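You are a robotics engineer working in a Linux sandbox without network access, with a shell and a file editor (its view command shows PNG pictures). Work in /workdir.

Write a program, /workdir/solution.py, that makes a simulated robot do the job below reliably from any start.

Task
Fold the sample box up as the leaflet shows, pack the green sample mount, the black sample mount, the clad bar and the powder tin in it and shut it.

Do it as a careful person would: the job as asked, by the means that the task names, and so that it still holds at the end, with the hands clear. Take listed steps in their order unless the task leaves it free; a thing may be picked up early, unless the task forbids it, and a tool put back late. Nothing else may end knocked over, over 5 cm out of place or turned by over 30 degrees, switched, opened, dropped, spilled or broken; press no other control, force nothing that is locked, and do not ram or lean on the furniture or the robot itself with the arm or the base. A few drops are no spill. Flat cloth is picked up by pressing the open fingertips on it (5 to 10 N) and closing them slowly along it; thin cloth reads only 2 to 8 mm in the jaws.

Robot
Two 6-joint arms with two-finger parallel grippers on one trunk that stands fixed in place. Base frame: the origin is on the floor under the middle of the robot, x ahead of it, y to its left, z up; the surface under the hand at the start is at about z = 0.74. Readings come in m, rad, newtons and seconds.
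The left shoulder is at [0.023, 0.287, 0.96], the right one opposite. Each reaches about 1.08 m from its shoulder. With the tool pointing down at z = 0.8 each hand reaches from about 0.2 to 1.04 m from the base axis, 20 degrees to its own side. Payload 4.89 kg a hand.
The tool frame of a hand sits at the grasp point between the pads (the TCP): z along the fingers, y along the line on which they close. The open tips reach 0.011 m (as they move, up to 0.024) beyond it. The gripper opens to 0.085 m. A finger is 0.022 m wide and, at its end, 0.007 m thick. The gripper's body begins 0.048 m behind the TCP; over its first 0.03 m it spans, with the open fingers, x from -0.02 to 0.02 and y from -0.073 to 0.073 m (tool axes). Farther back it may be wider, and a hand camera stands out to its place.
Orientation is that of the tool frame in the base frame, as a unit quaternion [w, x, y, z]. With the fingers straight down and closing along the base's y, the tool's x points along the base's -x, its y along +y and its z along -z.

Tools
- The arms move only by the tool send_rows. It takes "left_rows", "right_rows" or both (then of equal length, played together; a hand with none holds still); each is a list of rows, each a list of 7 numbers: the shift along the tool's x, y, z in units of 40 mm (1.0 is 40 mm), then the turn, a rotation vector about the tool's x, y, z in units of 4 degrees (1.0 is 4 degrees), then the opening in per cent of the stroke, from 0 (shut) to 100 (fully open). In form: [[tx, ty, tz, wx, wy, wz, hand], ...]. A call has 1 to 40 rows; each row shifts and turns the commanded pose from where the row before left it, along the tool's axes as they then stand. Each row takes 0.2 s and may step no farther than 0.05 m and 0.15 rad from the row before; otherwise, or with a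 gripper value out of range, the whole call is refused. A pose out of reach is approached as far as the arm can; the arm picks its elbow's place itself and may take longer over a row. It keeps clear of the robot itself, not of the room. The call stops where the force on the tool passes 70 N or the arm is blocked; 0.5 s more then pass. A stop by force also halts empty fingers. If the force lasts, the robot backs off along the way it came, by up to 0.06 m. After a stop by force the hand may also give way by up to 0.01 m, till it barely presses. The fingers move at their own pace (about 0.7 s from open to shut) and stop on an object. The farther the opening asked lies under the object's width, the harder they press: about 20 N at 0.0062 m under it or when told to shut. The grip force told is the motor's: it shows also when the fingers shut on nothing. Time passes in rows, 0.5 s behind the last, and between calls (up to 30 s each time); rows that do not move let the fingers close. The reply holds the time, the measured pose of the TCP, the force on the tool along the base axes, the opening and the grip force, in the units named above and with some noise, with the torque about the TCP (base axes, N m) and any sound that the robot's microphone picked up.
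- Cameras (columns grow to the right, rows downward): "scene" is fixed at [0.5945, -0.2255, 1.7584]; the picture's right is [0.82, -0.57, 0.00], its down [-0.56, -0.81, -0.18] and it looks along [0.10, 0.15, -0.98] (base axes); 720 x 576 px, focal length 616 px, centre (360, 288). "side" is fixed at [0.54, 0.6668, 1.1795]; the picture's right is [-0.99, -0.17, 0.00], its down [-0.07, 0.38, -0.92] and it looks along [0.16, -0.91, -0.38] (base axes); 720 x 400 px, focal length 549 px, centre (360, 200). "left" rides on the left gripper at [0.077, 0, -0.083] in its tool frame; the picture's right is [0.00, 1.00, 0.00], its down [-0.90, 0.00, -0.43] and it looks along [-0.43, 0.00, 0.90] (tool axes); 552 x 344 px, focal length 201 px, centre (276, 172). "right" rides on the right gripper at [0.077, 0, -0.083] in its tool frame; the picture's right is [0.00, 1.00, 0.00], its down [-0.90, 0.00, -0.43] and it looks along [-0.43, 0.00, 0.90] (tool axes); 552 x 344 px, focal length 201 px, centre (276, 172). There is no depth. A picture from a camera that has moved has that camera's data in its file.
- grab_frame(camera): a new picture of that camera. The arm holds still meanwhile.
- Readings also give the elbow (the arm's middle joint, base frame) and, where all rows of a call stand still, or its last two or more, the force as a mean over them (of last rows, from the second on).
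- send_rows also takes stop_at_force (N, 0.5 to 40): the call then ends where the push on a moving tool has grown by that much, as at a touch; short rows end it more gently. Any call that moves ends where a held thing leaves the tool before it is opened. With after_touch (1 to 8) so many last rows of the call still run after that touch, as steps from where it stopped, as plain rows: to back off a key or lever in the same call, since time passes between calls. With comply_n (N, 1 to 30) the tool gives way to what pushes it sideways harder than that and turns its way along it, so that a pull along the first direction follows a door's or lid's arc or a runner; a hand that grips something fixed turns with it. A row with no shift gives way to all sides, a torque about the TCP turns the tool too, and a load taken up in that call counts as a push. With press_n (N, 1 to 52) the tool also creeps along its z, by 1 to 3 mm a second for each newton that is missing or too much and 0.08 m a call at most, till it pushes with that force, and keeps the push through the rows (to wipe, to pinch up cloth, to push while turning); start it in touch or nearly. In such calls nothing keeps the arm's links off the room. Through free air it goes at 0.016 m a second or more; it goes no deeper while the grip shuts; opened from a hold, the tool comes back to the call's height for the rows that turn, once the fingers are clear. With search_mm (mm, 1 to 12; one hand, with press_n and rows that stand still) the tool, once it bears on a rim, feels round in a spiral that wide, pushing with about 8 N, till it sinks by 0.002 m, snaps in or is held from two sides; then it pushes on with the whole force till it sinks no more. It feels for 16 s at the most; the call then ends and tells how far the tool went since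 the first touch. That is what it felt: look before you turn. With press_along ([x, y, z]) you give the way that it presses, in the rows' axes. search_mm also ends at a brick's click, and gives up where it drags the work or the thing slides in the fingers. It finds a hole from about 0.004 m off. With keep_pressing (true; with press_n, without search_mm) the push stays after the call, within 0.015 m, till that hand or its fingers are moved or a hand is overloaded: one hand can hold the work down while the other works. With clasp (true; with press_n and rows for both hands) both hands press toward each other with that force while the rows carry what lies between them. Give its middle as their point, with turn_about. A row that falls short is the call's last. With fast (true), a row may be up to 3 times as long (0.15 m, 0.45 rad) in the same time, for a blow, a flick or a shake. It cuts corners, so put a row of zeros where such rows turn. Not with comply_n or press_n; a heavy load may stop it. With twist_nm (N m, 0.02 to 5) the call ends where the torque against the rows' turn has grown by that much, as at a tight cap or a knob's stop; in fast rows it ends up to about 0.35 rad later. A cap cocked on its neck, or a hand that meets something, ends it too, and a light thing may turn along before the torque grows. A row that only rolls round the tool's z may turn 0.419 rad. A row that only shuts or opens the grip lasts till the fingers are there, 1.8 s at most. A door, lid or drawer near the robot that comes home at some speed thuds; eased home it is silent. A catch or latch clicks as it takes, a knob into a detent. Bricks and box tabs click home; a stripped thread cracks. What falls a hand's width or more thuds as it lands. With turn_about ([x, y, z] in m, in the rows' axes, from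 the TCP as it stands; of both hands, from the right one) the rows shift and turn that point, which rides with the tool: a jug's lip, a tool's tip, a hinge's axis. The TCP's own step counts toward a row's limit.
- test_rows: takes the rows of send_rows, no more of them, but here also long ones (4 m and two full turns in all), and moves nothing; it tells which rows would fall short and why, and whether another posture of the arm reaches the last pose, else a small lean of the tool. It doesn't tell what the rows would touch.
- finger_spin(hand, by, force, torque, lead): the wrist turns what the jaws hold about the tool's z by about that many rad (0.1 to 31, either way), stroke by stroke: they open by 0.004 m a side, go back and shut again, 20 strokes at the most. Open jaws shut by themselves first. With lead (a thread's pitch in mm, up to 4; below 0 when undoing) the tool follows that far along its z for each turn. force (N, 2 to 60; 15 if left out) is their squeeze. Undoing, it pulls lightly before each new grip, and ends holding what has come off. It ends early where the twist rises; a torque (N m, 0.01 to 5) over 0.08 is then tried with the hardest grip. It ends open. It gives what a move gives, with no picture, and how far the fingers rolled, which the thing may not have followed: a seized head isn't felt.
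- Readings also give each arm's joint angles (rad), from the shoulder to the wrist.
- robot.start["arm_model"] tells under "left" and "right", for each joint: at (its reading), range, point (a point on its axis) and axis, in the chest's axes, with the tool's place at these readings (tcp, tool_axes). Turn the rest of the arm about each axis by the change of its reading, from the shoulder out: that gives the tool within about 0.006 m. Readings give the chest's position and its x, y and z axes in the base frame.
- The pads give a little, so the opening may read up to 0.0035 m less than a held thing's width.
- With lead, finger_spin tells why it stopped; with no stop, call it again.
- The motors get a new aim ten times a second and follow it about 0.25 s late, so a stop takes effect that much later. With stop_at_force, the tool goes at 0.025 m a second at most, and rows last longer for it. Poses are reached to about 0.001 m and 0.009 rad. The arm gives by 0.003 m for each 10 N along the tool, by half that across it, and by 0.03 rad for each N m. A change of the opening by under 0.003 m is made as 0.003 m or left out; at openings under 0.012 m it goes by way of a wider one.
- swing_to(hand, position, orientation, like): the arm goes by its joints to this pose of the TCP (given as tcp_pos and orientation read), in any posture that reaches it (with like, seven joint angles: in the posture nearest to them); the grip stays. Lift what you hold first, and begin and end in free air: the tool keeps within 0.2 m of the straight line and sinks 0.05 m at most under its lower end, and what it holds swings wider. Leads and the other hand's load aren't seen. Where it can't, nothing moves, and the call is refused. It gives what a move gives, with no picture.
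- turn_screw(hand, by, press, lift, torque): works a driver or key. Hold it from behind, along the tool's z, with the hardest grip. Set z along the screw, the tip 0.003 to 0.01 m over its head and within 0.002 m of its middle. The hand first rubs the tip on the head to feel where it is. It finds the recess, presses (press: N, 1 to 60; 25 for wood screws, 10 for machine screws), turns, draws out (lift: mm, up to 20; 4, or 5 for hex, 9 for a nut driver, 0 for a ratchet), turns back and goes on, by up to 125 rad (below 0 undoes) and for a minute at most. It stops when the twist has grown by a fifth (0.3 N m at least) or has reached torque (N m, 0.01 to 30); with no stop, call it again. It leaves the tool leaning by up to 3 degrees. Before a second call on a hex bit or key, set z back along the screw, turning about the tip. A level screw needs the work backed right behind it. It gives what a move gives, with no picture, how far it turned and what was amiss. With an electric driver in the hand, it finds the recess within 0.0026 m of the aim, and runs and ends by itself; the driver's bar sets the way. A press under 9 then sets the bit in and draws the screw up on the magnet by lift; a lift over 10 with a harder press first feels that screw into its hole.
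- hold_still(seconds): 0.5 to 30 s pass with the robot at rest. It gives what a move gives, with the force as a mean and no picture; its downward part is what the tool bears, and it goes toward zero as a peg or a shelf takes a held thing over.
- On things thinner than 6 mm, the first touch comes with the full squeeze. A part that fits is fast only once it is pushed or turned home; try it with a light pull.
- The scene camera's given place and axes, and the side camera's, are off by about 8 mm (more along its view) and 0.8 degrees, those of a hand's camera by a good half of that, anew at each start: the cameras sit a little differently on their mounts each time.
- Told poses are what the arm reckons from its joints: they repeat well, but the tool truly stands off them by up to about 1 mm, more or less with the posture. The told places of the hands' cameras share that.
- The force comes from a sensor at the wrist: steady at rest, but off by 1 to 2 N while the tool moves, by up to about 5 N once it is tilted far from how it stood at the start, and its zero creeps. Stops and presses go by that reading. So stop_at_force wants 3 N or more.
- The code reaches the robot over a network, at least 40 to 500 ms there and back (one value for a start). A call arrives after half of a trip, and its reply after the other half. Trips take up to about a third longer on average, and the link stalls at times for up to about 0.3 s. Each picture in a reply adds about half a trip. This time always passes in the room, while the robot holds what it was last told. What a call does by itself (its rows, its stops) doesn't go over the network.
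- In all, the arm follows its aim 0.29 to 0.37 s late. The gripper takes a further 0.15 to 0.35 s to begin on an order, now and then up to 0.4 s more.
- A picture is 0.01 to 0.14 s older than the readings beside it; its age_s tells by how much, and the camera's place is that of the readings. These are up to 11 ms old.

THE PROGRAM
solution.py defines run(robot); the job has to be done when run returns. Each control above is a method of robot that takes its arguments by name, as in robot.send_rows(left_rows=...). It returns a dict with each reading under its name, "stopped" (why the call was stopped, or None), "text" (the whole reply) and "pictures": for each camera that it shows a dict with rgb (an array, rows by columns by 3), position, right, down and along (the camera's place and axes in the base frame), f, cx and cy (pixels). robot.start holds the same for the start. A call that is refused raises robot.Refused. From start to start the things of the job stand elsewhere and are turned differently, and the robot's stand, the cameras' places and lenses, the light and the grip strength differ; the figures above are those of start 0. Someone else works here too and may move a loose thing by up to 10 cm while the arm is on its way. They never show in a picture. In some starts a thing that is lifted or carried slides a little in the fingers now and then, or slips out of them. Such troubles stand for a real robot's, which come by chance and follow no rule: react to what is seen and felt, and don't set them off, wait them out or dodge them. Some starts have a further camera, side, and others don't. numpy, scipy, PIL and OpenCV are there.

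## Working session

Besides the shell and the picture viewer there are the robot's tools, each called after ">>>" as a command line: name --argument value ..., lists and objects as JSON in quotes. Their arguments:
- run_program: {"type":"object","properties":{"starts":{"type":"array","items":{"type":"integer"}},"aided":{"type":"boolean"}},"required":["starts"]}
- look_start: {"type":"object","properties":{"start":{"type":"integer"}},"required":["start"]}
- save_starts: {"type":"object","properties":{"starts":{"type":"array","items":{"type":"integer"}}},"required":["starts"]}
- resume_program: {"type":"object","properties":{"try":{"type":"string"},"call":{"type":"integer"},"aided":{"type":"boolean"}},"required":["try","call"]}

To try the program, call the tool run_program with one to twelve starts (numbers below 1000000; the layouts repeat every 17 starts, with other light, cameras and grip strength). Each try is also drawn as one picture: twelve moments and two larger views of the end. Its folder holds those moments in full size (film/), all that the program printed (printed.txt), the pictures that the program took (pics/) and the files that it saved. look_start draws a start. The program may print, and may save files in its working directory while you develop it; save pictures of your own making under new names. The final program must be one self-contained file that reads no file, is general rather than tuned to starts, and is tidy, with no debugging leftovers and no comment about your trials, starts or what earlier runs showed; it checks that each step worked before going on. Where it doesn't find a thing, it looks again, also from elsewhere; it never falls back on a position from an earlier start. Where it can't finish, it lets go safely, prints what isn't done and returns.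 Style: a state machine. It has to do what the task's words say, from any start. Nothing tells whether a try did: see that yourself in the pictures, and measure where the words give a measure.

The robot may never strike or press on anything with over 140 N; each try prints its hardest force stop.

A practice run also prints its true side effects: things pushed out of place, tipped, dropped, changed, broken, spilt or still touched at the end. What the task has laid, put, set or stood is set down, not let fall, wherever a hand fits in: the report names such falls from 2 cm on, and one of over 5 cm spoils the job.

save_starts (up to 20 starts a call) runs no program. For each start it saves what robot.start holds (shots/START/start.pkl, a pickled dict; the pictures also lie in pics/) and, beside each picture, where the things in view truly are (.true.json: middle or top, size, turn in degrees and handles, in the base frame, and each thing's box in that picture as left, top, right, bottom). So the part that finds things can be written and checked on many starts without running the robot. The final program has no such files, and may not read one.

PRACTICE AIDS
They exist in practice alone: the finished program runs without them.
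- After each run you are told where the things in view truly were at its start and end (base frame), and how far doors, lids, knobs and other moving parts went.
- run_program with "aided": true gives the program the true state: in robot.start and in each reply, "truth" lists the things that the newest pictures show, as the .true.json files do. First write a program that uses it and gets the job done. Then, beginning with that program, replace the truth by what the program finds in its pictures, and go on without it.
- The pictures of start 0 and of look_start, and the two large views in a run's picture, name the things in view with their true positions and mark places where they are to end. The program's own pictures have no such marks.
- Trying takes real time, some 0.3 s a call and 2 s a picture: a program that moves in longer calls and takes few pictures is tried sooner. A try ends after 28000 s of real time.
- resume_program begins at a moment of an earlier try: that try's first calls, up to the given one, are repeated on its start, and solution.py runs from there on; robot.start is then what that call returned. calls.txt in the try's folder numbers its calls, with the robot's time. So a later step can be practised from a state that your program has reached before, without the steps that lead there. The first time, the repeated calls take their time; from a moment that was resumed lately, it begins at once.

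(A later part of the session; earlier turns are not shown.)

>>> resume_program --try "023_start8" --call 203 --aided true

```text
start 8: the program ran to its end; ended at 551 s after 42 calls; force stops 0; side effects: lab box is still touched; lab box roll is still touched; picture: runs/024_start8/film.png
truly, at the start (base frame, m): sample box middle [0.57, -0.135, 0.741], turned -77.0 degrees; green sample mount middle [0.594, 0.137, 0.75], turned -100.0 degrees; sample box inside top [0.572, -0.135, 0.743], turned -77.0 degrees; black sample mount middle [0.541, 0.054, 0.75], turned -107.0 degrees; clad bar middle [0.534, -0.432, 0.749], turned -110.0 degrees; powder tin middle [0.74, -0.37, 0.752], turned -47.0 degrees; outer cone middle [0.63, 0.315, 0.876], turned -90.0 degrees; sample box right front ear middle [0.501, -0.265, 0.741], turned to 0.0 degrees (shut 90.0, open 0.0); union nut middle [0.63, 0.315, 0.839], turned -90.0 degrees; sample box inner wall middle [0.432, -0.167, 0.741], turned to 0.0 degrees (shut 90.0, open 0.0); sample box right side middle [0.596, -0.243, 0.741], turned to 0.0 degrees (shut 90.0, open 0.0); sample box wall top middle [0.454, -0.162, 0.741], turned to 0.0 degrees (shut 90.0, open 0.0); sample box front wall middle [0.476, -0.157, 0.741], turned to -0.0 degrees (shut 90.0, open 0.0); sample box left side middle [0.545, -0.027, 0.741], turned to 0.0 degrees (shut 90.0, open 0.0); sample box left back ear middle [0.638, -0.005, 0.741], turned to 0.0 degrees (shut 90.0, open 0.0); scrap tray middle [0.71, 0.16, 0.752], turned -90.0 degrees
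truly, at the end (base frame, m): sample box middle [0.538, -0.139, 0.741], turned -74.0 degrees; green sample mount middle [0.594, 0.137, 0.75], turned -100.0 degrees; sample box inside top [0.54, -0.138, 0.743], turned -74.0 degrees; black sample mount middle [0.541, 0.054, 0.75], turned -107.0 degrees; clad bar middle [0.534, -0.432, 0.749], turned -110.0 degrees; powder tin middle [0.74, -0.37, 0.752], turned -47.0 degrees; sample box inner wall middle [0.471, -0.157, 0.762], turned to 92.9 degrees (shut 90.0, open 0.0); sample box wall top middle [0.467, -0.158, 0.781], turned to 86.1 degrees (shut 90.0, open 0.0); sample box front wall middle [0.464, -0.159, 0.761], turned to 89.2 degrees (shut 90.0, open 0.0); sample box left side middle [0.514, -0.05, 0.761], turned to 89.5 degrees (shut 90.0, open 0.0); sample box lid flap middle [0.765, -0.076, 0.822], turned to 93.5 degrees (shut 90.0, open 0.0); sample box left back ear middle [0.589, -0.052, 0.761], turned to 92.6 degrees (shut 90.0, open 0.0); sample box right lid wing middle [0.731, -0.178, 0.79], turned to 79.6 degrees (shut 90.0, open 0.0); sample box right side middle [0.563, -0.227, 0.761], turned to 89.5 degrees (shut 90.0, open 0.0); sample box lid middle [0.711, -0.091, 0.776], turned to 23.1 degrees (shut 90.0, open 0.0); sample box back wall middle [0.631, -0.113, 0.743], turned to 3.7 degrees (shut 90.0, open 0.0)
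truly, parts that move: sample box right front ear turns from 90 (shut) to 0 (open) degrees: 0 at the start, 0 to 0 on the way, 0 at the end; sample box inner wall turns from 90 (shut) to 0 (open) degrees: 0 at the start, 0 to 98.8 on the way, 92.9 at the end; sample box right side turns from 90 (shut) to 0 (open) degrees: 0 at the start, 0 to 89.7 on the way, 89.5 at the end; sample box wall top turns from 90 (shut) to 0 (open) degrees: 0 at the start, 0 to 86.1 on the way, 86.1 at the end; sample box front wall turns from 90 (shut) to 0 (open) degrees: -0 at the start, -0 to 89.3 on the way, 89.2 at the end; sample box left side turns from 90 (shut) to 0 (open) degrees: 0 at the start, 0 to 89.6 on the way, 89.5 at the end; sample box left back ear turns from 90 (shut) to 0 (open) degrees: 0 at the start, 0 to 92.8 on the way, 92.6 at the end; sample box back wall turns from 90 (shut) to 0 (open) degrees: 0.7 at the start, -0.4 to 20.7 on the way, 3.7 at the end
0.6 -1.  -0.7] 0.3 F [-0.3  0.1  1.1] o 0.0/21 T lf:94
#18 rel | l tip [149.7  42.6  59.9] e [ -0.5   3.  -28.9] 1.7 F [ 0.6 -0.2 -1. ] o 0.0/21 T [-5.  9.  2.] -74 0 wt:80
#19  | l tip [-30.6  34.   91. ] e [-0.6 -0.9  0.9] 0.2 F [ 0.5 -0.4 -0.8] o 0.0/21 T fw:89 iw:99
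#20 snap ('scene',) T 
#21  | l tip [-30.4  33.7  10. ] e [-0.4 -1.3  1. ] 0.4 F [ 0.2 -0.3 -0.5] o 0.0/21 T [0. 0. 2.] -74 0
#22 press [-30.3  33.3   6. ] [-1.9  8.1 43.6] []
#23 press [-30.2  33.2   6.1] [ 0.2 -0.6 44.3] []
#24 at | l F [ 0  0 44] | r tip [272.9 -35.3  -0.2] e [-0.6 -0.3 -0.4] 0.1 F [-0.3 -0.3  4. ] o 0.0/21 T [0. 0. 1.] -74 0 iw:93 wt:86
#25 touch | l F [ 0  0 44] | r tip [269.9 -36.   -0. ] e [ 6.5 -0.9 -0.2] 0.2 F [ 2.2 -0.8  2.1] o 0.0/16 stopped in row 4 (right hand): the force on the tool changed T lf:95
edge 1.44833546424519
#26 pre | l F [-1  0 45] | r tip [269.7 -36.2   0.7] e [ 3.5 -1.3  0.5] 0.7 F [12.2 -4.   0.8] o 0.0/16 T 
#27 arc5 | l F [-1  0 45] | r tip [268.9 -35.7  14.9] e [ 3.4 -0.7 -0.5] 0.6 F [10.4 -3.6  1.4] o 0.0/16 T [-1.  0.  1.] -74 0 bw:2 l:4 lf:96
#28 arc10 | l F [-1  0 44] | r tip [266.3 -35.6  30.8] e [ 2.8 -0.6  0. ] 0.5 F [ 8.2 -1.1  2.1] o 0.0/16 T bw:4 l:7
#29 arc20 | l F [-1  0 45] | r tip [257.6 -35.5  60.8] e [ 2.2 -0.5  0.2] 0.3 F [ 6.4 -2.6  2.3] o 0.0/16 T bw:10 l:12
#30 arc30 | l F [-1  0 44] | r tip [243.5 -35.1  88.8] e [ 1.2 -0.2  0.3] 0.3 F [ 3.6 -1.7  1.3] o 0.0/16 T bw:14 l:20 lf:94
#31 arc40 | l F [-1  0 45] | r tip [225.  -34.9 111.9] e [ 0.4  0.  -0.9] 0.2 F [ 1.  -1.4  0. ] o 0.0/16 T bw:15 l:31
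#32 arc50 | l F [-1  0 45] | r tip [203.8 -35.2 132.9] e [ 1.  -0.3 -0.7] 0.3 F [0.7 0.9 1.1] o 0.0/17 T bw:19 l:37
#33 arc60 | l F [-1  0 45] | r tip [178.2 -35.2 147.5] e [ 0.7 -0.4 -0.8] 0.3 F [ 1.1 -0.1  0.9] o 0.0/16 T bw:20 l:47
#34 arc70 | l F [-1  0 44] | r tip [150.5 -35.5 155.4] e [ 1.  -0.7 -0.9] 0.3 F [ 1.7  0.1 -0.2] o 0.0/16 T bw:21 l:58
#35 arc80 | l F [-1  0 45] | r tip [120.2 -35.9 158.8] e [ 0.5 -1.  -0.5] 0.3 F [-0.3 -1.   1.6] o 0.0/22 T bw:4 rbe:91
#36 arc90 | l F [ 0  0 44] | r tip [ 89.5 -35.5 156.4] e [ 0.5 -0.6 -0.6] 0.3 F [-0.4 -0.2  0.3] o 0.0/21 T l:23
#37 arc98 | l F [ 0  0 45] | r tip [ 65.4 -35.5 149.5] e [ 1.1 -0.6 -0.8] 0.3 F [0.3 0.2 0.2] o 0.0/21 T 
#38 wait 5 546.2 [-0.3159 -0.0134 44.3   ] [0.1788 0.2608 0.2   ] T [-1. -1.  1.] -74 0
#39 snap ('scene',) T 
#40  | l F [ 0  0 44] | r tip [223.7 -35.2 137.9] e [ 1.  -0.3 -0.7] 0.3 F [-0.8  0.2  1. ] o 0.0/21 T lf:94
#42 snap ('scene', 'side') T
```

```bash
cd /workdir; head -20 runs/024_start8/printed.txt | cut -c1-170
```

```text
#1 rel | r tip [144.9 -31.8  65.7] e [ -3.5   0.7 -23.2] 1.4 F [-0.6 -0.2  0.8] o 0.0/21 T [-1.  0.  2.] -76 0 lbe:93 llw:93 ls:90 rbe:91 rlw:77 rs:90
#2  | r tip [ 195.1 -114.3   69.8] e [ 0.2 -0.2 -0.2] 0.2 F [-0.7  0.2  1.1] o 0.0/21 T [-2.  5.  2.] -74 0 rlw:80
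#3  | l tip [151.   39.6  79. ] e [ 1.  -0.4 -1. ] 0.3 F [ 0.9 -0.4 -0.9] o 0.0/21 | r tip [303.4 -40.   68.9] e [ 0.4  0.1 -1.1] 0.2 F [-1.  -0.3  0.8] o 0.0/20 T 
#4  | l tip [150.9  39.6   8.3] e [ 0.8 -0.3 -0.7] 0.3 F [ 0.6 -0.5 -0.4] o 0.0/21 T 
#5 press [150.9  39.2   3.9] [-9.3  9.9 48.1] []
#6 press [150.8  39.3   4. ] [ 1.7 -1.9 50.8] []
#7 at | l F [ 2 -2 51] | r tip [302.7 -40.1  -0.1] e [ 0.3 -0.  -0.3] 0.2 F [-0.5 -0.9  0.9] o 0.0/21 T 
#8 touch | l F [ 2 -2 51] | r tip [299.8 -39.8   0.8] e [7.3 0.3 0.6] 0.1 F [-0.3  0.3  1.5] o 0.0/21 stopped in row 4 (right hand): the force on the tool changed T lf:1
edge 2.337200579570549
#9 pre | l F [ 0 -2 52] | r tip [297.8 -42.    0.9] e [ 4.6 -1.9  0.7] 0.9 F [15.4 -2.   1.5] o 0.0/15 T [-4.  6.  2.] -74 0 lf:2
#10 p1 | l F [-1 -2 52] | r tip [292.4 -42.5  16.9] e [ 3.9 -2.4  1.3] 0.9 F [13.4 -3.4  2.5] o 0.0/16 T [-5.  6.  2.] -74 0 lf:33
#11 out | l F [-1 -2 51] | r tip [302.5 -40.7  -0.1] e [-0.3 -0.6 -0.4] 0.1 F [ 0.4 -0.1  2. ] o 0.0/21 T lf:12
#12 p2 | l F [-1 -2 51] | r tip [271.6 -41.2  25.3] e [ 1.  -1.1  0.3] 0.3 F [4.3 0.7 2.9] o 0.0/16 T [-5.  6.  2.] -75 0 iw:99 lf:82
#13 over | l F [-1 -2 51] | r tip [237.2 -41.2  12.8] e [-0.6 -1.1  0.5] 0.3 F [-1.  -0.5  4.6] o 0.0/16 T lf:160
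#14 wait 3.5 495.8 [-0.9097 -1.9345 51.2   ] [-1.2421 -0.8168  4.1   ] T lf:161
#15 rel | l F [-1 -2 51] | r tip [237.3 -40.9  14.3] e [-0.4 -0.8 -0.5] 0.3 F [ 0.3 -0.8  2.8] o 0.0/16 T lf:158
#16 wait 3.5 501.4 [-0.7853 -1.4503 51.2   ] [ 0.288  -0.4869  2.9   ] T lf:157
#17 rest | l F [-1 -2 51] | r tip [244.2 -41.1  57.8] e [-0.6 -1.  -0.7] 0.3 F [-0.3  0.1  1.1] o 0.0/21 T lf:94
#18 rel | l tip [149.7  42.6  59.9] e [ -0.5   3.  -28.9] 1.7 F [ 0.6 -0.2 -1. ] o 0.0/21 T [-5.  9.  2.] -74 0 wt:80
#19  | l tip [-30.6  34.   91. ] e [-0.6 -0.9  0.9] 0.2 F [ 0.5 -0.4 -0.8] o 0.0/21 T fw:89 iw:99
```

```bash
cd /workdir; ls; ls runs | tail -30; cat dev/lib.py; cat dev/mk.sh; cat dev/util.py
```

```text
dev
pics
runs
shots
solution.py
start0
truth_summary.py
002_start8
003_start8
004_start8
005_start8
006_start8
007_start8
008_start8
009_start8
010_start8
011_start8
012_start8
013_start8
014_start8
015_start8
016_start8
017_start8
018_start8
019_start8
020_start8
021_start8
022_start8
023_start8
024_start8
import numpy as np, cv2, json, pickle
from scipy.spatial.transform import Rotation as Rot
np.set_printoptions(precision=4,suppress=True,linewidth=160)
MM=1e-3
def q2R(q): return Rot.from_quat([q[1],q[2],q[3],q[0]]).as_matrix()
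def R2q(R):
    x,y,z,w=Rot.from_matrix(R).as_quat(); return [float(w),float(x),float(y),float(z)]
def unit(v): v=np.asarray(v,float); return v/np.linalg.norm(v)
def frame(z,y):
    z=unit(z); y=np.asarray(y,float); y=unit(y-z*(y@z)); return np.stack([np.cross(y,z),y,z],1)
def rot(axis,deg): return Rot.from_rotvec(unit(axis)*np.radians(deg)).as_matrix()
X,Y,Z=np.eye(3)
def tipz(g):
    half=0.0427*g/100
    y=half-0.0057
    return 0.011+np.sqrt(0.0575**2-y*y)-0.044
def down(cam_deg,lean_to=0,lean=0):
    """tool down, camera side toward heading cam_deg; body leaning toward heading lean_to"""
    a=np.radians(cam_deg); x=np.array([np.cos(a),np.sin(a),0]); R=np.stack([x,np.cross(-Z,x),-Z],1)
    b=np.radians(lean_to); d=np.array([np.cos(b),np.sin(b),0])
    return rot(np.cross(Z,d),lean)@R
def corners(g):
    h=0.0427*g/100; t=tipz(g)
    return np.array([[x,s*y,t] for x in(-.011,.011) for s in(-1,1) for y in(h,h+.007)])
def support(R,g,d,soft=1e-5):
    c=corners(g); v=(c@R.T)@unit(d); return c[v>v.max()-0.0007].mean(0)
class Bot:
    def __init__(s,robot):
        s.r=robot; s.last=robot.start; s.g={};s.p={};s.R={}; s.n=0
        for h in('left','right'):
            s.sync(h); s.g[h]=float(np.clip(s.last[h+'_opening']/0.0853*100,0,100))
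            if s.g[h]<2: s.g[h]=0
        s.o=np.zeros(3); s.B=np.eye(3); s.th={}
    def meas(s,h): return np.array(s.last[h+'_tcp_pos']),q2R(s.last[h+'_orientation'])
    def sync(s,h): s.p[h],s.R[h]=s.meas(h)
    def force(s,h): return s.B.T@np.array(s.last[h+'_contact_force'])
    def setbox(s,x,y,yaw):
        s.o=np.array([x,y,0.74]); s.B=rot(Z,yaw)
    def W(s,pt,R,g,off=None):
        """box-frame point (mm) of tool point off -> world pose"""
        if off is None: off=np.array([0,0,tipz(g)])
        Rw=s.B@R
        return (s.o+s.B@(np.array(pt,float)*MM)-Rw@off,Rw,g)
    def loc(s,h,off=None,cmd=False):
        p,R=(s.p[h],s.R[h]) if cmd else s.meas(h)
        if off is None: off=np.array([0,0,tipz(s.g[h])])
        return s.B.T@(p+R@off-s.o)/MM
    def dense(s,h,way,step,ang):
        out=[]; p0,R0,g0=s.p[h],s.R[h],s.g[h]
        for w in way:
            if not isinstance(w,tuple): step=w*MM; continue
            p,R,g=w
            rv=Rot.from_matrix(R0.T@R).as_rotvec()
            n=int(max(1,np.ceil(np.linalg.norm(p-p0)/step-1e-6),np.ceil(np.linalg.norm(rv)/ang)))
            for i in range(1,n+1): out.append((p0+(p-p0)*i/n,R0@Rot.from_rotvec(rv*i/n).as_matrix(),g0+(g-g0)*i/n))
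            p0,R0,g0=p,R,g
        return out
    def go(s,step=0.04,ang=0.14,tag='',left=None,right=None,**k):
        D={h:s.dense(h,w,step,ang) for h,w in(('left',left),('right',right)) if w}
        n=max(map(len,D.values()))
        for d in D.values(): d+= [d[-1]]*(n-len(d))
        for a in range(0,n,40):
            args={}
            for h,d in D.items():
                rows=[]
                for p,R,g in d[a:a+40]:
                    rows.append([*map(float,s.R[h].T@(p-s.p[h])/0.04),*map(float,np.degrees(Rot.from_matrix(s.R[h].T@R).as_rotvec())/4),float(np.clip(g,0,100))])
                    s.p[h],s.R[h],s.g[h]=p,R,g
                args[h+'_rows']=rows
            s.last=s.r.send_rows(**args,**k); s.n+=1
            extra=[l for l in s.last['text'].split('\n') if not l.startswith(('left_','right_','chest','clock','left joints','right joints'))]
            msg=f'#{s.n} {tag}'
            for h in('left','right'):
                p,R=s.meas(h); e=s.B.T@(p-s.p[h])/MM; ea=np.degrees(Rot.from_matrix(R.T@s.R[h]).magnitude())
                if h in D: msg+=f' | {h[0]} tip {np.round(s.loc(h),1)} e {np.round(e,1)} {ea:.1f} F {np.round(s.force(h),1)} o {s.last[h+"_opening"]*1000:.1f}/{s.last[h+"_gripper_force"]:.0f}'
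                elif np.abs(s.force(h)).max()>3: msg+=f' | {h[0]} F {np.round(s.force(h)).astype(int)}'
                if h in D and (s.last['stopped'] or np.linalg.norm(e)>12): s.sync(h)
            print(msg,*[x[:60] for x in extra],s.tr())
            if s.last['stopped']: break
        return s.last
    def tr(s):
        T=s.last.get('truth') or []
        out=[]
        for t in T:
            if 'now' in t and abs(t['now'])>0.5: out.append(''.join(w[0] for w in t['name'].split()[2:])+':%d'%round(t['now']))
            if t['name']=='sample box': out.append(str(np.round(s.B.T@(np.array(t['centre'])-s.o)/MM))+' %d %d'%(t['yaw'],t['tilt']))
        out=set(out); new=sorted(out-getattr(s,'seen',set())); s.seen=out
        return 'T '+' '.join(new)
    def press(s,h,n=15,d=(0,0,-1),rows=6,shift=(0,0,0)):
        a=s.R[h].T@(s.B@unit(d)); sh=[float(v) for v in s.R[h].T@(s.B@np.array(shift,float))/40]
        s.last=s.r.send_rows(**{h+'_rows':[sh+[0,0,0,s.g[h]]]+[[0,0,0,0,0,0,s.g[h]]]*(rows-1)},press_n=n,keep_pressing=True,press_along=[float(v) for v in a]); s.n+=1
        s.sync(h)
        print(f'#{s.n} press',np.round(s.loc(h),1),np.round(s.force(h),1),[l for l in s.last['text'].split('\n') if not l.startswith(('left_','right_','chest','clock','left joints','right joints'))])
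    def wait(s,t):
        s.last=s.r.hold_still(seconds=t); s.n+=1; print(f'#{s.n} wait',t,s.last['clock'],s.force('left'),s.force('right'),s.tr())
    def truebox(s):
        for t in s.last['truth']:
            if t['name']=='sample box': return t
    def snap(s,*cams):
        for c in cams:
            r=s.r.grab_frame(camera=c); s.n+=1
            for t in r.get('truth',[]) or []: s.th[t['name']]=t
        if r.get('truth'):
            s.last=dict(s.last,truth=r['truth']); print('#%d snap'%s.n,cams,s.tr())
        return r
    def touch(s,h,d,dist,f=4,step=0.003):
        d=s.B@unit(d)
        return s.go(step=step,tag='touch',stop_at_force=f,**{h:[(s.p[h]+d*dist*MM,s.R[h],s.g[h])]})
    def rel(s,h,d,step=0.04,g=None,tag='rel',**k):
        return s.go(step=step,tag=tag,**{h:[(s.p[h]+s.B@np.array(d,float)*MM,s.R[h],s.g[h] if g is None else g)]},**k)

OTHER={'left':'right','right':'left'}
LEAD=np.array([-0.011,0,tipz(0)])
def hold(b,h,x,y,cam,lean=12,n=45,to=None,z=70,fix=True):
    R=down(cam,cam if to is None else to,lean)
    b.go(**{h:[b.W([x,y,z],R,0),b.W([x,y,9],R,0)]})
    b.press(h,n)
    f=b.force(h)
    if fix: b.press(h,n,shift=(f[0]/2.5,f[1]/2.5,0))
def release(b,h,up=60):
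    b.rel(h,[0,0,up+15]); b.sync(h)
class Flap:
    def __init__(s,b,H,u,R=None,off=LEAD,g=0):
        s.b=b; s.H=np.array([H[0],H[1],0.]); s.u=np.array([u[0],u[1],0.]); s.off=off; s.g=g
        s.R=down(np.degrees(np.arctan2(u[1],u[0]))) if R is None else R
    def P(s,d,z,g=None): return s.b.W(s.H+s.u*d+Z*z,s.R,s.g if g is None else g,s.off)
    def A(s,th,r,t=-1.5):
        a=np.radians(th); return s.P(r*np.cos(a)-t*np.sin(a),1.5+r*np.sin(a)+t*np.cos(a))
def pry(b,h,F,L,top,n=15,z0=0.0,still=6):
    b.go(tag='at',**{h:[F.P(L+5,60),F.P(L+5,6),3,F.P(L+5,z0),F.P(L+1,z0)]})
    al=[float(v) for v in b.R[h].T@(b.B@-F.u)]
    k=int(np.ceil(np.radians(top)*L/2.5))
    b.go(tag='pry',press_n=n,press_along=al,**{h:[F.P(L+1,z0)]*still+[F.A(th,L+1,z0-1.5) for th in np.linspace(0,top,k+1)[1:]]})
    b.sync(h)
def overfold(b,h,F,L,top=152,t=7):
    r=L-8.5; a=np.radians(top)
    zt=1.5+L*np.sin(a)-1.5*np.cos(a)
    b.go(tag='out',**{h:[10,F.P(L+6,0.75*L)]})
    b.go(tag='up',**{h:[10,F.P(L+6,5),6,F.P(L-5,7),F.A(35,r),F.A(55,r),F.A(75,r),F.A(95,r)]})
    b.go(tag='over',**{h:[5,F.A(110,r),F.A(125,r+2),F.A(138,r+5),3,F.P(-L-2,zt+1),F.P(-L-2,zt-2)]})
    b.wait(t/2)
    dz=zt-b.loc(h)[2]
    b.rel(h,[0,0,dz*1.3])
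    b.wait(t/2)
    b.go(tag='rest',**{h:[10,F.A(135,L-3),F.A(115,L-4),F.A(95,L-5),F.A(75,L-4),F.P(18,L+18)]})
def side(b,h,s,top=152):
    F=Flap(b,(0,s*91.5),(0,s))
    pry(b,h,F,39.5,42)
    overfold(b,h,F,39.5,top)
def ear(b,h,sx,sy,top=160,z=20,r=33,t=5):
    R=down(90*sy)
    def E(th,gap=0):
        a=np.radians(th)
        e=np.array([sx*np.cos(a),-sy*np.sin(a),0]); n=np.array([-sx*np.sin(a),-sy*np.cos(a),0])
        pt=np.array([sx*73,sy*91.5,z])+e*r-n*(1.5+gap+7*abs(n[0])+11*abs(n[1]))
        return pt
    up=np.array([0,0,40])
    b.go(tag='ear',**{h:[b.W(E(-35,12)+up,R,0),20,b.W(E(-35,12),R,0),10]+[b.W(E(th),R,0) for th in np.linspace(-30,top,14)]})
    b.wait(t)
    b.go(tag='ear',**{h:[15,b.W(E(130),R,0),b.W(E(100),R,0),b.W(E(70),R,0),b.W(E(70)+up,R,0)]})
def rebox(b):
    b.snap('scene')
    T=b.last['truth']; t=b.truebox()
    b.setbox(t['centre'][0],t['centre'][1],13.3 if abs(t['yaw']+77)<0.6 else t['yaw']+90)

def nudge(b,h,s,top=97):
    F=Flap(b,(0,s*91.5),(0,s))
    b.go(tag='nudge',**{h:[F.P(16,60),15,F.P(16,30),4,F.A(top,30)]})
    b.go(tag='nudge',**{h:[10,F.P(16,30),F.P(16,60)]})
def edge(b,h,F,L,z0=0.2):
    b.go(tag='at',**{h:[F.P(L+5,60),F.P(L+5,6),3,F.P(L+5,z0)]})
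    b.touch(h,-F.u,10,4)
    d=(b.loc(h,F.off)-F.H)@F.u
    F.H=F.H+F.u*(d-L); print('edge',d-L)
def straddle(b,A,Bp,y=0,cam=-90):
    """inner tip corners: A outside, Bp inside, (x,z) in mm"""
    A=np.array(A,float); Bp=np.array(Bp,float); d=Bp-A
    g=np.linalg.norm(d)/85.3*100; lean=np.degrees(np.arctan2(d[1],d[0])); m=(A+Bp)/2
    return b.W([m[0],y,m[1]],down(cam,180,lean),g)
def fold(b,h,F,L,top=152,pre=7,t=7):
    edge(b,h,F,L)
    r=L-pre
    b.go(tag='pre',**{h:[3,F.P(r,0.2)]})
    b.go(tag='p1',**{h:[3]+[F.A(th,r,-1.3) for th in (8,16,24,32,40)]})
    b.go(tag='out',**{h:[10,F.P(L+4,0.6*L),F.P(L+4,5),4,F.P(L+3,0.3)]})
    b.go(tag='p2',**{h:[3,F.P(r+2,0.3)]+[F.A(th,r,-1.3) for th in (10,20,30,45,60,75,90)]})
    a=np.radians(top); zt=1.5+L*np.sin(a)-1.5*np.cos(a)
    b.go(tag='over',**{h:[5,F.A(110,r),F.A(125,r+1),F.A(138,r+3),3,F.P(-L-1,zt+1),F.P(-L-1,zt-2)]})
    b.wait(t/2)
    dz=zt-b.loc(h)[2]
    b.rel(h,[0,0,dz*1.3])
    b.wait(t/2)
    b.go(tag='rest',**{h:[8,F.P(-L+6,L+8),20,F.P(-L+6,L+28)]})
#!/bin/bash
cat /workdir/dev/lib.py - > /workdir/solution.py
import numpy as np, json, pickle, cv2
def cam_of(path):
    c=json.load(open(path.replace('.png','.json')))
    for k in('position','right','down','along'): c[k]=np.array(c[k])
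    c['rgb']=cv2.imread(path)[:,:,::-1].copy()
    return c
def ray(c,u,v):
    return c['along']+c['right']*(u-c['cx'])/c['f']+c['down']*(v-c['cy'])/c['f']
def onz(c,u,v,z):
    d=ray(c,u,v); return c['position']+d*(z-c['position'][2])/d[2]
def proj(c,P):
    d=np.asarray(P,float)-c['position']; w=d@c['along']
    return np.stack([c['cx']+c['f']*(d@c['right'])/w,c['cy']+c['f']*(d@c['down'])/w],-1)
```

```bash
cd /workdir; diff <(cat dev/lib.py) solution.py | head -120; ls runs/024* ; cat runs/024*/*/printed.txt 2>/dev/null | tail -60
```

```text
193a194,216
> def run(robot):
>     b=Bot(robot); b.setbox(0.546,-0.145,14.4)
>     release(b,'right',70)
>     F=Flap(b,(195,-87),(0,-1))
>     b.go(right=[F.P(16,60),15,F.P(16,22),4,F.A(110,24),10,F.P(16,22),F.P(16,70)])
>     F=Flap(b,(256,-40),(1,0),R=down(180),off=np.array([0.011,0,tipz(0)]))
>     b.go(left=[b.W([150,40,80],down(90,135,15),0)],right=[F.P(36,70)])
>     hold(b,'left',150,40,90,15,n=50,to=135)
>     fold(b,'right',F,30.5,158)
>     release(b,'left',70)
>     b.go(left=[b.W([-30,35,90],down(135,150,20),0)])
>     b.snap('scene'); t=b.truebox(); b.setbox(t['centre'][0],t['centre'][1],t['yaw']+90)
>     hold(b,'left',-30,35,135,20,n=45,to=150)
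>     F=Flap(b,(76.5,-35),(1,0),R=down(180),off=np.array([0.011,0,tipz(0)]))
>     edge(b,'right',F,181)
>     Q=lambda th,r,ov:F.P(r*np.cos(np.radians(th)),r*np.sin(np.radians(th))-ov)
>     b.go(tag='pre',right=[3,Q(0,177,-0.2)])
>     for th,r,ov in [(5,177,0),(10,177,0),(20,177,0),(30,177,0),(40,177,1),(50,177,2),(60,177,5),(70,177,10),(80,177,15),(90,177,20),(98,177,25)]:
>         b.go(tag='arc%d'%th,right=[6,Q(th,r,ov)])
>     b.wait(5)
>     b.snap('scene')
>     b.go(right=[15,Q(80,177,20),Q(60,185,15),Q(48,200,10)])
>     b.snap('scene','side')
calls.txt
film
film.png
pics
printed.txt
solution.py
```

```bash
cd /workdir; cat runs/024_start8/printed.txt | cut -c1-220; ls runs/024_start8/pics runs/024_start8/film; ls runs/002_start8/pics
```

```text
#1 rel | r tip [144.9 -31.8  65.7] e [ -3.5   0.7 -23.2] 1.4 F [-0.6 -0.2  0.8] o 0.0/21 T [-1.  0.  2.] -76 0 lbe:93 llw:93 ls:90 rbe:91 rlw:77 rs:90
#2  | r tip [ 195.1 -114.3   69.8] e [ 0.2 -0.2 -0.2] 0.2 F [-0.7  0.2  1.1] o 0.0/21 T [-2.  5.  2.] -74 0 rlw:80
#3  | l tip [151.   39.6  79. ] e [ 1.  -0.4 -1. ] 0.3 F [ 0.9 -0.4 -0.9] o 0.0/21 | r tip [303.4 -40.   68.9] e [ 0.4  0.1 -1.1] 0.2 F [-1.  -0.3  0.8] o 0.0/20 T 
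#4  | l tip [150.9  39.6   8.3] e [ 0.8 -0.3 -0.7] 0.3 F [ 0.6 -0.5 -0.4] o 0.0/21 T 
#5 press [150.9  39.2   3.9] [-9.3  9.9 48.1] []
#6 press [150.8  39.3   4. ] [ 1.7 -1.9 50.8] []
#7 at | l F [ 2 -2 51] | r tip [302.7 -40.1  -0.1] e [ 0.3 -0.  -0.3] 0.2 F [-0.5 -0.9  0.9] o 0.0/21 T 
#8 touch | l F [ 2 -2 51] | r tip [299.8 -39.8   0.8] e [7.3 0.3 0.6] 0.1 F [-0.3  0.3  1.5] o 0.0/21 stopped in row 4 (right hand): the force on the tool changed T lf:1
edge 2.337200579570549
#9 pre | l F [ 0 -2 52] | r tip [297.8 -42.    0.9] e [ 4.6 -1.9  0.7] 0.9 F [15.4 -2.   1.5] o 0.0/15 T [-4.  6.  2.] -74 0 lf:2
#10 p1 | l F [-1 -2 52] | r tip [292.4 -42.5  16.9] e [ 3.9 -2.4  1.3] 0.9 F [13.4 -3.4  2.5] o 0.0/16 T [-5.  6.  2.] -74 0 lf:33
#11 out | l F [-1 -2 51] | r tip [302.5 -40.7  -0.1] e [-0.3 -0.6 -0.4] 0.1 F [ 0.4 -0.1  2. ] o 0.0/21 T lf:12
#12 p2 | l F [-1 -2 51] | r tip [271.6 -41.2  25.3] e [ 1.  -1.1  0.3] 0.3 F [4.3 0.7 2.9] o 0.0/16 T [-5.  6.  2.] -75 0 iw:99 lf:82
#13 over | l F [-1 -2 51] | r tip [237.2 -41.2  12.8] e [-0.6 -1.1  0.5] 0.3 F [-1.  -0.5  4.6] o 0.0/16 T lf:160
#14 wait 3.5 495.8 [-0.9097 -1.9345 51.2   ] [-1.2421 -0.8168  4.1   ] T lf:161
#15 rel | l F [-1 -2 51] | r tip [237.3 -40.9  14.3] e [-0.4 -0.8 -0.5] 0.3 F [ 0.3 -0.8  2.8] o 0.0/16 T lf:158
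#16 wait 3.5 501.4 [-0.7853 -1.4503 51.2   ] [ 0.288  -0.4869  2.9   ] T lf:157
#17 rest | l F [-1 -2 51] | r tip [244.2 -41.1  57.8] e [-0.6 -1.  -0.7] 0.3 F [-0.3  0.1  1.1] o 0.0/21 T lf:94
#18 rel | l tip [149.7  42.6  59.9] e [ -0.5   3.  -28.9] 1.7 F [ 0.6 -0.2 -1. ] o 0.0/21 T [-5.  9.  2.] -74 0 wt:80
#19  | l tip [-30.6  34.   91. ] e [-0.6 -0.9  0.9] 0.2 F [ 0.5 -0.4 -0.8] o 0.0/21 T fw:89 iw:99
#20 snap ('scene',) T 
#21  | l tip [-30.4  33.7  10. ] e [-0.4 -1.3  1. ] 0.4 F [ 0.2 -0.3 -0.5] o 0.0/21 T [0. 0. 2.] -74 0
#22 press [-30.3  33.3   6. ] [-1.9  8.1 43.6] []
#23 press [-30.2  33.2   6.1] [ 0.2 -0.6 44.3] []
#24 at | l F [ 0  0 44] | r tip [272.9 -35.3  -0.2] e [-0.6 -0.3 -0.4] 0.1 F [-0.3 -0.3  4. ] o 0.0/21 T [0. 0. 1.] -74 0 iw:93 wt:86
#25 touch | l F [ 0  0 44] | r tip [269.9 -36.   -0. ] e [ 6.5 -0.9 -0.2] 0.2 F [ 2.2 -0.8  2.1] o 0.0/16 stopped in row 4 (right hand): the force on the tool changed T lf:95
edge 1.44833546424519
#26 pre | l F [-1  0 45] | r tip [269.7 -36.2   0.7] e [ 3.5 -1.3  0.5] 0.7 F [12.2 -4.   0.8] o 0.0/16 T 
#27 arc5 | l F [-1  0 45] | r tip [268.9 -35.7  14.9] e [ 3.4 -0.7 -0.5] 0.6 F [10.4 -3.6  1.4] o 0.0/16 T [-1.  0.  1.] -74 0 bw:2 l:4 lf:96
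#28 arc10 | l F [-1  0 44] | r tip [266.3 -35.6  30.8] e [ 2.8 -0.6  0. ] 0.5 F [ 8.2 -1.1  2.1] o 0.0/16 T bw:4 l:7
#29 arc20 | l F [-1  0 45] | r tip [257.6 -35.5  60.8] e [ 2.2 -0.5  0.2] 0.3 F [ 6.4 -2.6  2.3] o 0.0/16 T bw:10 l:12
#30 arc30 | l F [-1  0 44] | r tip [243.5 -35.1  88.8] e [ 1.2 -0.2  0.3] 0.3 F [ 3.6 -1.7  1.3] o 0.0/16 T bw:14 l:20 lf:94
#31 arc40 | l F [-1  0 45] | r tip [225.  -34.9 111.9] e [ 0.4  0.  -0.9] 0.2 F [ 1.  -1.4  0. ] o 0.0/16 T bw:15 l:31
#32 arc50 | l F [-1  0 45] | r tip [203.8 -35.2 132.9] e [ 1.  -0.3 -0.7] 0.3 F [0.7 0.9 1.1] o 0.0/17 T bw:19 l:37
#33 arc60 | l F [-1  0 45] | r tip [178.2 -35.2 147.5] e [ 0.7 -0.4 -0.8] 0.3 F [ 1.1 -0.1  0.9] o 0.0/16 T bw:20 l:47
#34 arc70 | l F [-1  0 44] | r tip [150.5 -35.5 155.4] e [ 1.  -0.7 -0.9] 0.3 F [ 1.7  0.1 -0.2] o 0.0/16 T bw:21 l:58
#35 arc80 | l F [-1  0 45] | r tip [120.2 -35.9 158.8] e [ 0.5 -1.  -0.5] 0.3 F [-0.3 -1.   1.6] o 0.0/22 T bw:4 rbe:91
#36 arc90 | l F [ 0  0 44] | r tip [ 89.5 -35.5 156.4] e [ 0.5 -0.6 -0.6] 0.3 F [-0.4 -0.2  0.3] o 0.0/21 T l:23
#37 arc98 | l F [ 0  0 45] | r tip [ 65.4 -35.5 149.5] e [ 1.1 -0.6 -0.8] 0.3 F [0.3 0.2 0.2] o 0.0/21 T 
#38 wait 5 546.2 [-0.3159 -0.0134 44.3   ] [0.1788 0.2608 0.2   ] T [-1. -1.  1.] -74 0
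#39 snap ('scene',) T 
#40  | l F [ 0  0 44] | r tip [223.7 -35.2 137.9] e [ 1.  -0.3 -0.7] 0.3 F [-0.8  0.2  1. ] o 0.0/21 T lf:94
#42 snap ('scene', 'side') T 
runs/024_start8/film:
00_331s.png
01_348s.png
02_368s.png
03_408s.png
04_430s.png
05_454s.png
06_481s.png
07_507s.png
08_507s.png
09_546s.png
10_550s.png
11_551s.png

runs/024_start8/pics:
256_left.json
256_left.png
278_scene.json
278_scene.png
298_scene.json
298_scene.png
300_scene.json
300_scene.png
301_side.json
301_side.png
000_left.json
000_left.png
000_right.json
000_right.png
000_scene.json
000_scene.png
000_side.json
000_side.png
003_right.json
003_right.png
006_right.json
006_right.png
008_right.json
008_right.png
010_right.json
010_right.png
017_right.json
017_right.png
019_right.json
019_right.png
022_right.json
022_right.png
024_right.json
024_right.png
026_right.json
026_right.png
029_right.json
029_right.png
031_right.json
031_right.png
034_right.json
034_right.png
036_right.json
036_right.png
038_right.json
038_right.png
041_right.json
041_right.png
043_right.json
043_right.png
```

View /workdir/runs/024_start8/film.png

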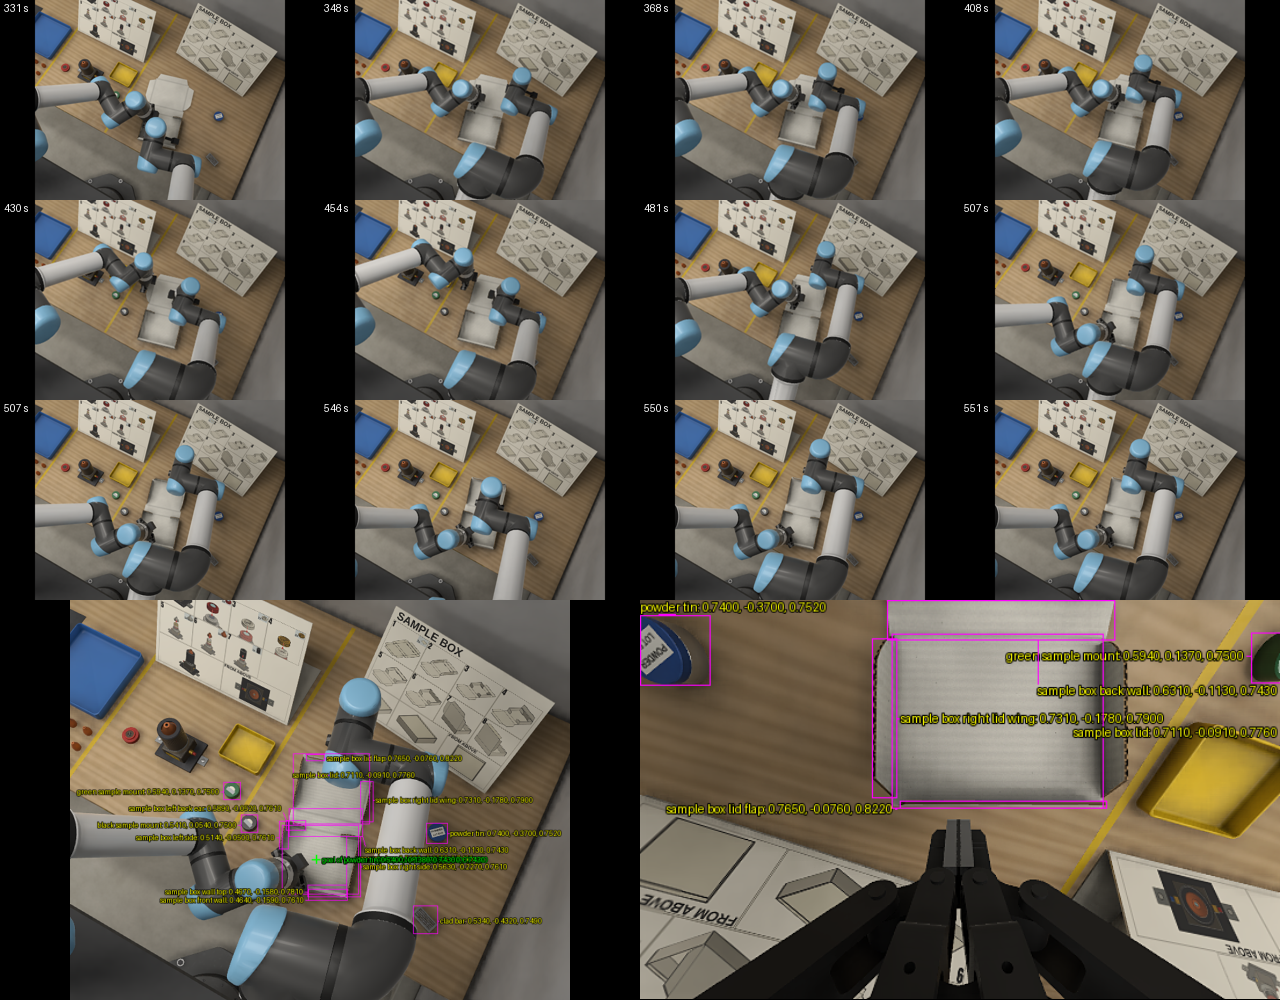

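```bash
cd /workdir; ls pics | head -40; cat shots/8/pics/*scene.true.json | python3 -c "
import json,sys
for t in json.load(sys.stdin): print({k:v for k,v in t.items() if k!='box'})" | cut -c1-420
```

```text
Traceback (most recent call last):
  File "<string>", line 3, in <module>
    for t in json.load(sys.stdin): print({k:v for k,v in t.items() if k!='box'})
                                                         ^^^^^^^
AttributeError: 'str' object has no attribute 'items'
```

```bash
cd /workdir; ls -la pics dev; python3 -c "
import json
d=json.load(open('shots/8/pics/000_scene.true.json'))
print(type(d), list(d)[:5])
for k,v in d.items():
    if isinstance(v,list):
        for t in v: print(str(t)[:400])
    else: print(k,str(v)[:300])
"
```

```text
dev:
total 36
drwxr-xr-x 2 agent agent 4096 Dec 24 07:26 .
drwxr-xr-x 7 agent agent 4096 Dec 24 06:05 ..
-rw-r--r-- 1 agent agent 1417 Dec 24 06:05 base0.py
-rw-r--r-- 1 agent agent 9919 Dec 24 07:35 lib.py
-rwxr-xr-x 1 agent agent   61 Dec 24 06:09 mk.sh
-rw-r--r-- 1 agent agent  546 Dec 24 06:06 mont.py
-rw-r--r-- 1 agent agent  579 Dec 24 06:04 util.py

pics:
total 8
drwxr-xr-x 2 agent agent 4096 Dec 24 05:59 .
drwxr-xr-x 7 agent agent 4096 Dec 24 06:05 ..
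<class 'dict'> ['time_s', 'things']
time_s 0.0
{'name': 'sample box', 'centre': [0.57, -0.135, 0.741], 'size': [0.183, 0.153, 0.003], 'yaw': -77.0, 'tilt': 0, 'foot_top_z': [0.74, 0.743], 'box': [298, 304, 424, 415]}
{'name': 'green sample mount', 'centre': [0.594, 0.137, 0.75], 'size': [0.04, 0.04, 0.02], 'yaw': -100.0, 'tilt': 0, 'foot_top_z': [0.74, 0.76], 'box': [221, 262, 245, 287]}
{'name': 'sample box inside', 'top': [0.572, -0.135, 0.743], 'size': [0.156, 0.116], 'yaw': -77.0}
{'name': 'black sample mount', 'centre': [0.541, 0.054, 0.75], 'size': [0.04, 0.04, 0.02], 'yaw': -107.0, 'tilt': 0, 'foot_top_z': [0.74, 0.76], 'box': [246, 309, 270, 334]}
{'name': 'clad bar', 'centre': [0.534, -0.432, 0.749], 'size': [0.06, 0.028, 0.018], 'yaw': -110.0, 'tilt': 0, 'foot_top_z': [0.74, 0.758], 'box': [506, 454, 529, 480]}
{'name': 'powder tin', 'centre': [0.74, -0.37, 0.752], 'size': [0.047, 0.047, 0.024], 'yaw': -47.0, 'tilt': 0, 'foot_top_z': [0.74, 0.764], 'box': [513, 321, 543, 350]}
{'name': 'outer cone', 'centre': [0.63, 0.315, 0.876], 'size': [0.044, 0.044, 0.034], 'yaw': -90.0, 'tilt': 0, 'foot_top_z': [0.859, 0.893]}
{'name': 'sample box right front ear', 'centre': [0.501, -0.265, 0.741], 'handles': [[0.482, -0.265, 0.741]], 'moves': 'turns', 'axis': [-0.23, 0.97, 0.0], 'pivot': [0.525, -0.261, 0.741], 'now': 0.0, 'shut_open': [90.0, 0.0], 'box': [397, 414, 424, 447]}
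{'name': 'union nut', 'centre': [0.63, 0.315, 0.839], 'size': [0.058, 0.058, 0.071], 'yaw': -90.0, 'tilt': 0, 'foot_top_z': [0.804, 0.875]}
{'name': 'sample box inner wall', 'centre': [0.432, -0.167, 0.741], 'handles': [[0.422, -0.17, 0.741]], 'moves': 'turns', 'axis': [-0.23, 0.97, 0.0], 'pivot': [0.451, -0.163, 0.741], 'now': 0.0, 'shut_open': [90.0, 0.0], 'box': [288, 413, 394, 463]}
{'name': 'sample box right side', 'centre': [0.596, -0.243, 0.741], 'moves': 'turns', 'axis': [-0.97, -0.23, 0.0], 'pivot': [0.591, -0.224, 0.741], 'now': 0.0, 'shut_open': [90.0, 0.0], 'box': [403, 332, 445, 420]}
{'name': 'sample box wall top', 'centre': [0.454, -0.162, 0.741], 'moves': 'turns', 'axis': [-0.23, 0.97, 0.0], 'pivot': [0.458, -0.161, 0.741], 'now': 0.0, 'shut_open': [90.0, 0.0], 'box': [292, 410, 395, 441]}
{'name': 'sample box front wall', 'centre': [0.476, -0.157, 0.741], 'moves': 'turns', 'axis': [-0.23, 0.97, 0.0], 'pivot': [0.496, -0.153, 0.741], 'now': -0.0, 'shut_open': [90.0, 0.0], 'box': [291, 387, 402, 438]}
{'name': 'sample box left side', 'centre': [0.545, -0.027, 0.741], 'moves': 'turns', 'axis': [0.97, 0.23, 0.0], 'pivot': [0.549, -0.046, 0.741], 'now': 0.0, 'shut_open': [90.0, 0.0], 'box': [277, 300, 322, 386]}
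{'name': 'sample box left back ear', 'centre': [0.638, -0.005, 0.741], 'handles': [[0.655, -0.009, 0.741]], 'moves': 'turns', 'axis': [0.23, -0.97, 0.0], 'pivot': [0.616, -0.009, 0.741], 'now': 0.0, 'shut_open': [90.0, 0.0], 'box': [302, 278, 328, 305]}
{'name': 'scrap tray', 'centre': [0.71, 0.16, 0.752], 'size': [0.12, 0.1, 0.025], 'yaw': -90.0, 'tilt': 0, 'foot_top_z': [0.74, 0.765], 'box': [214, 178, 296, 253]}
```

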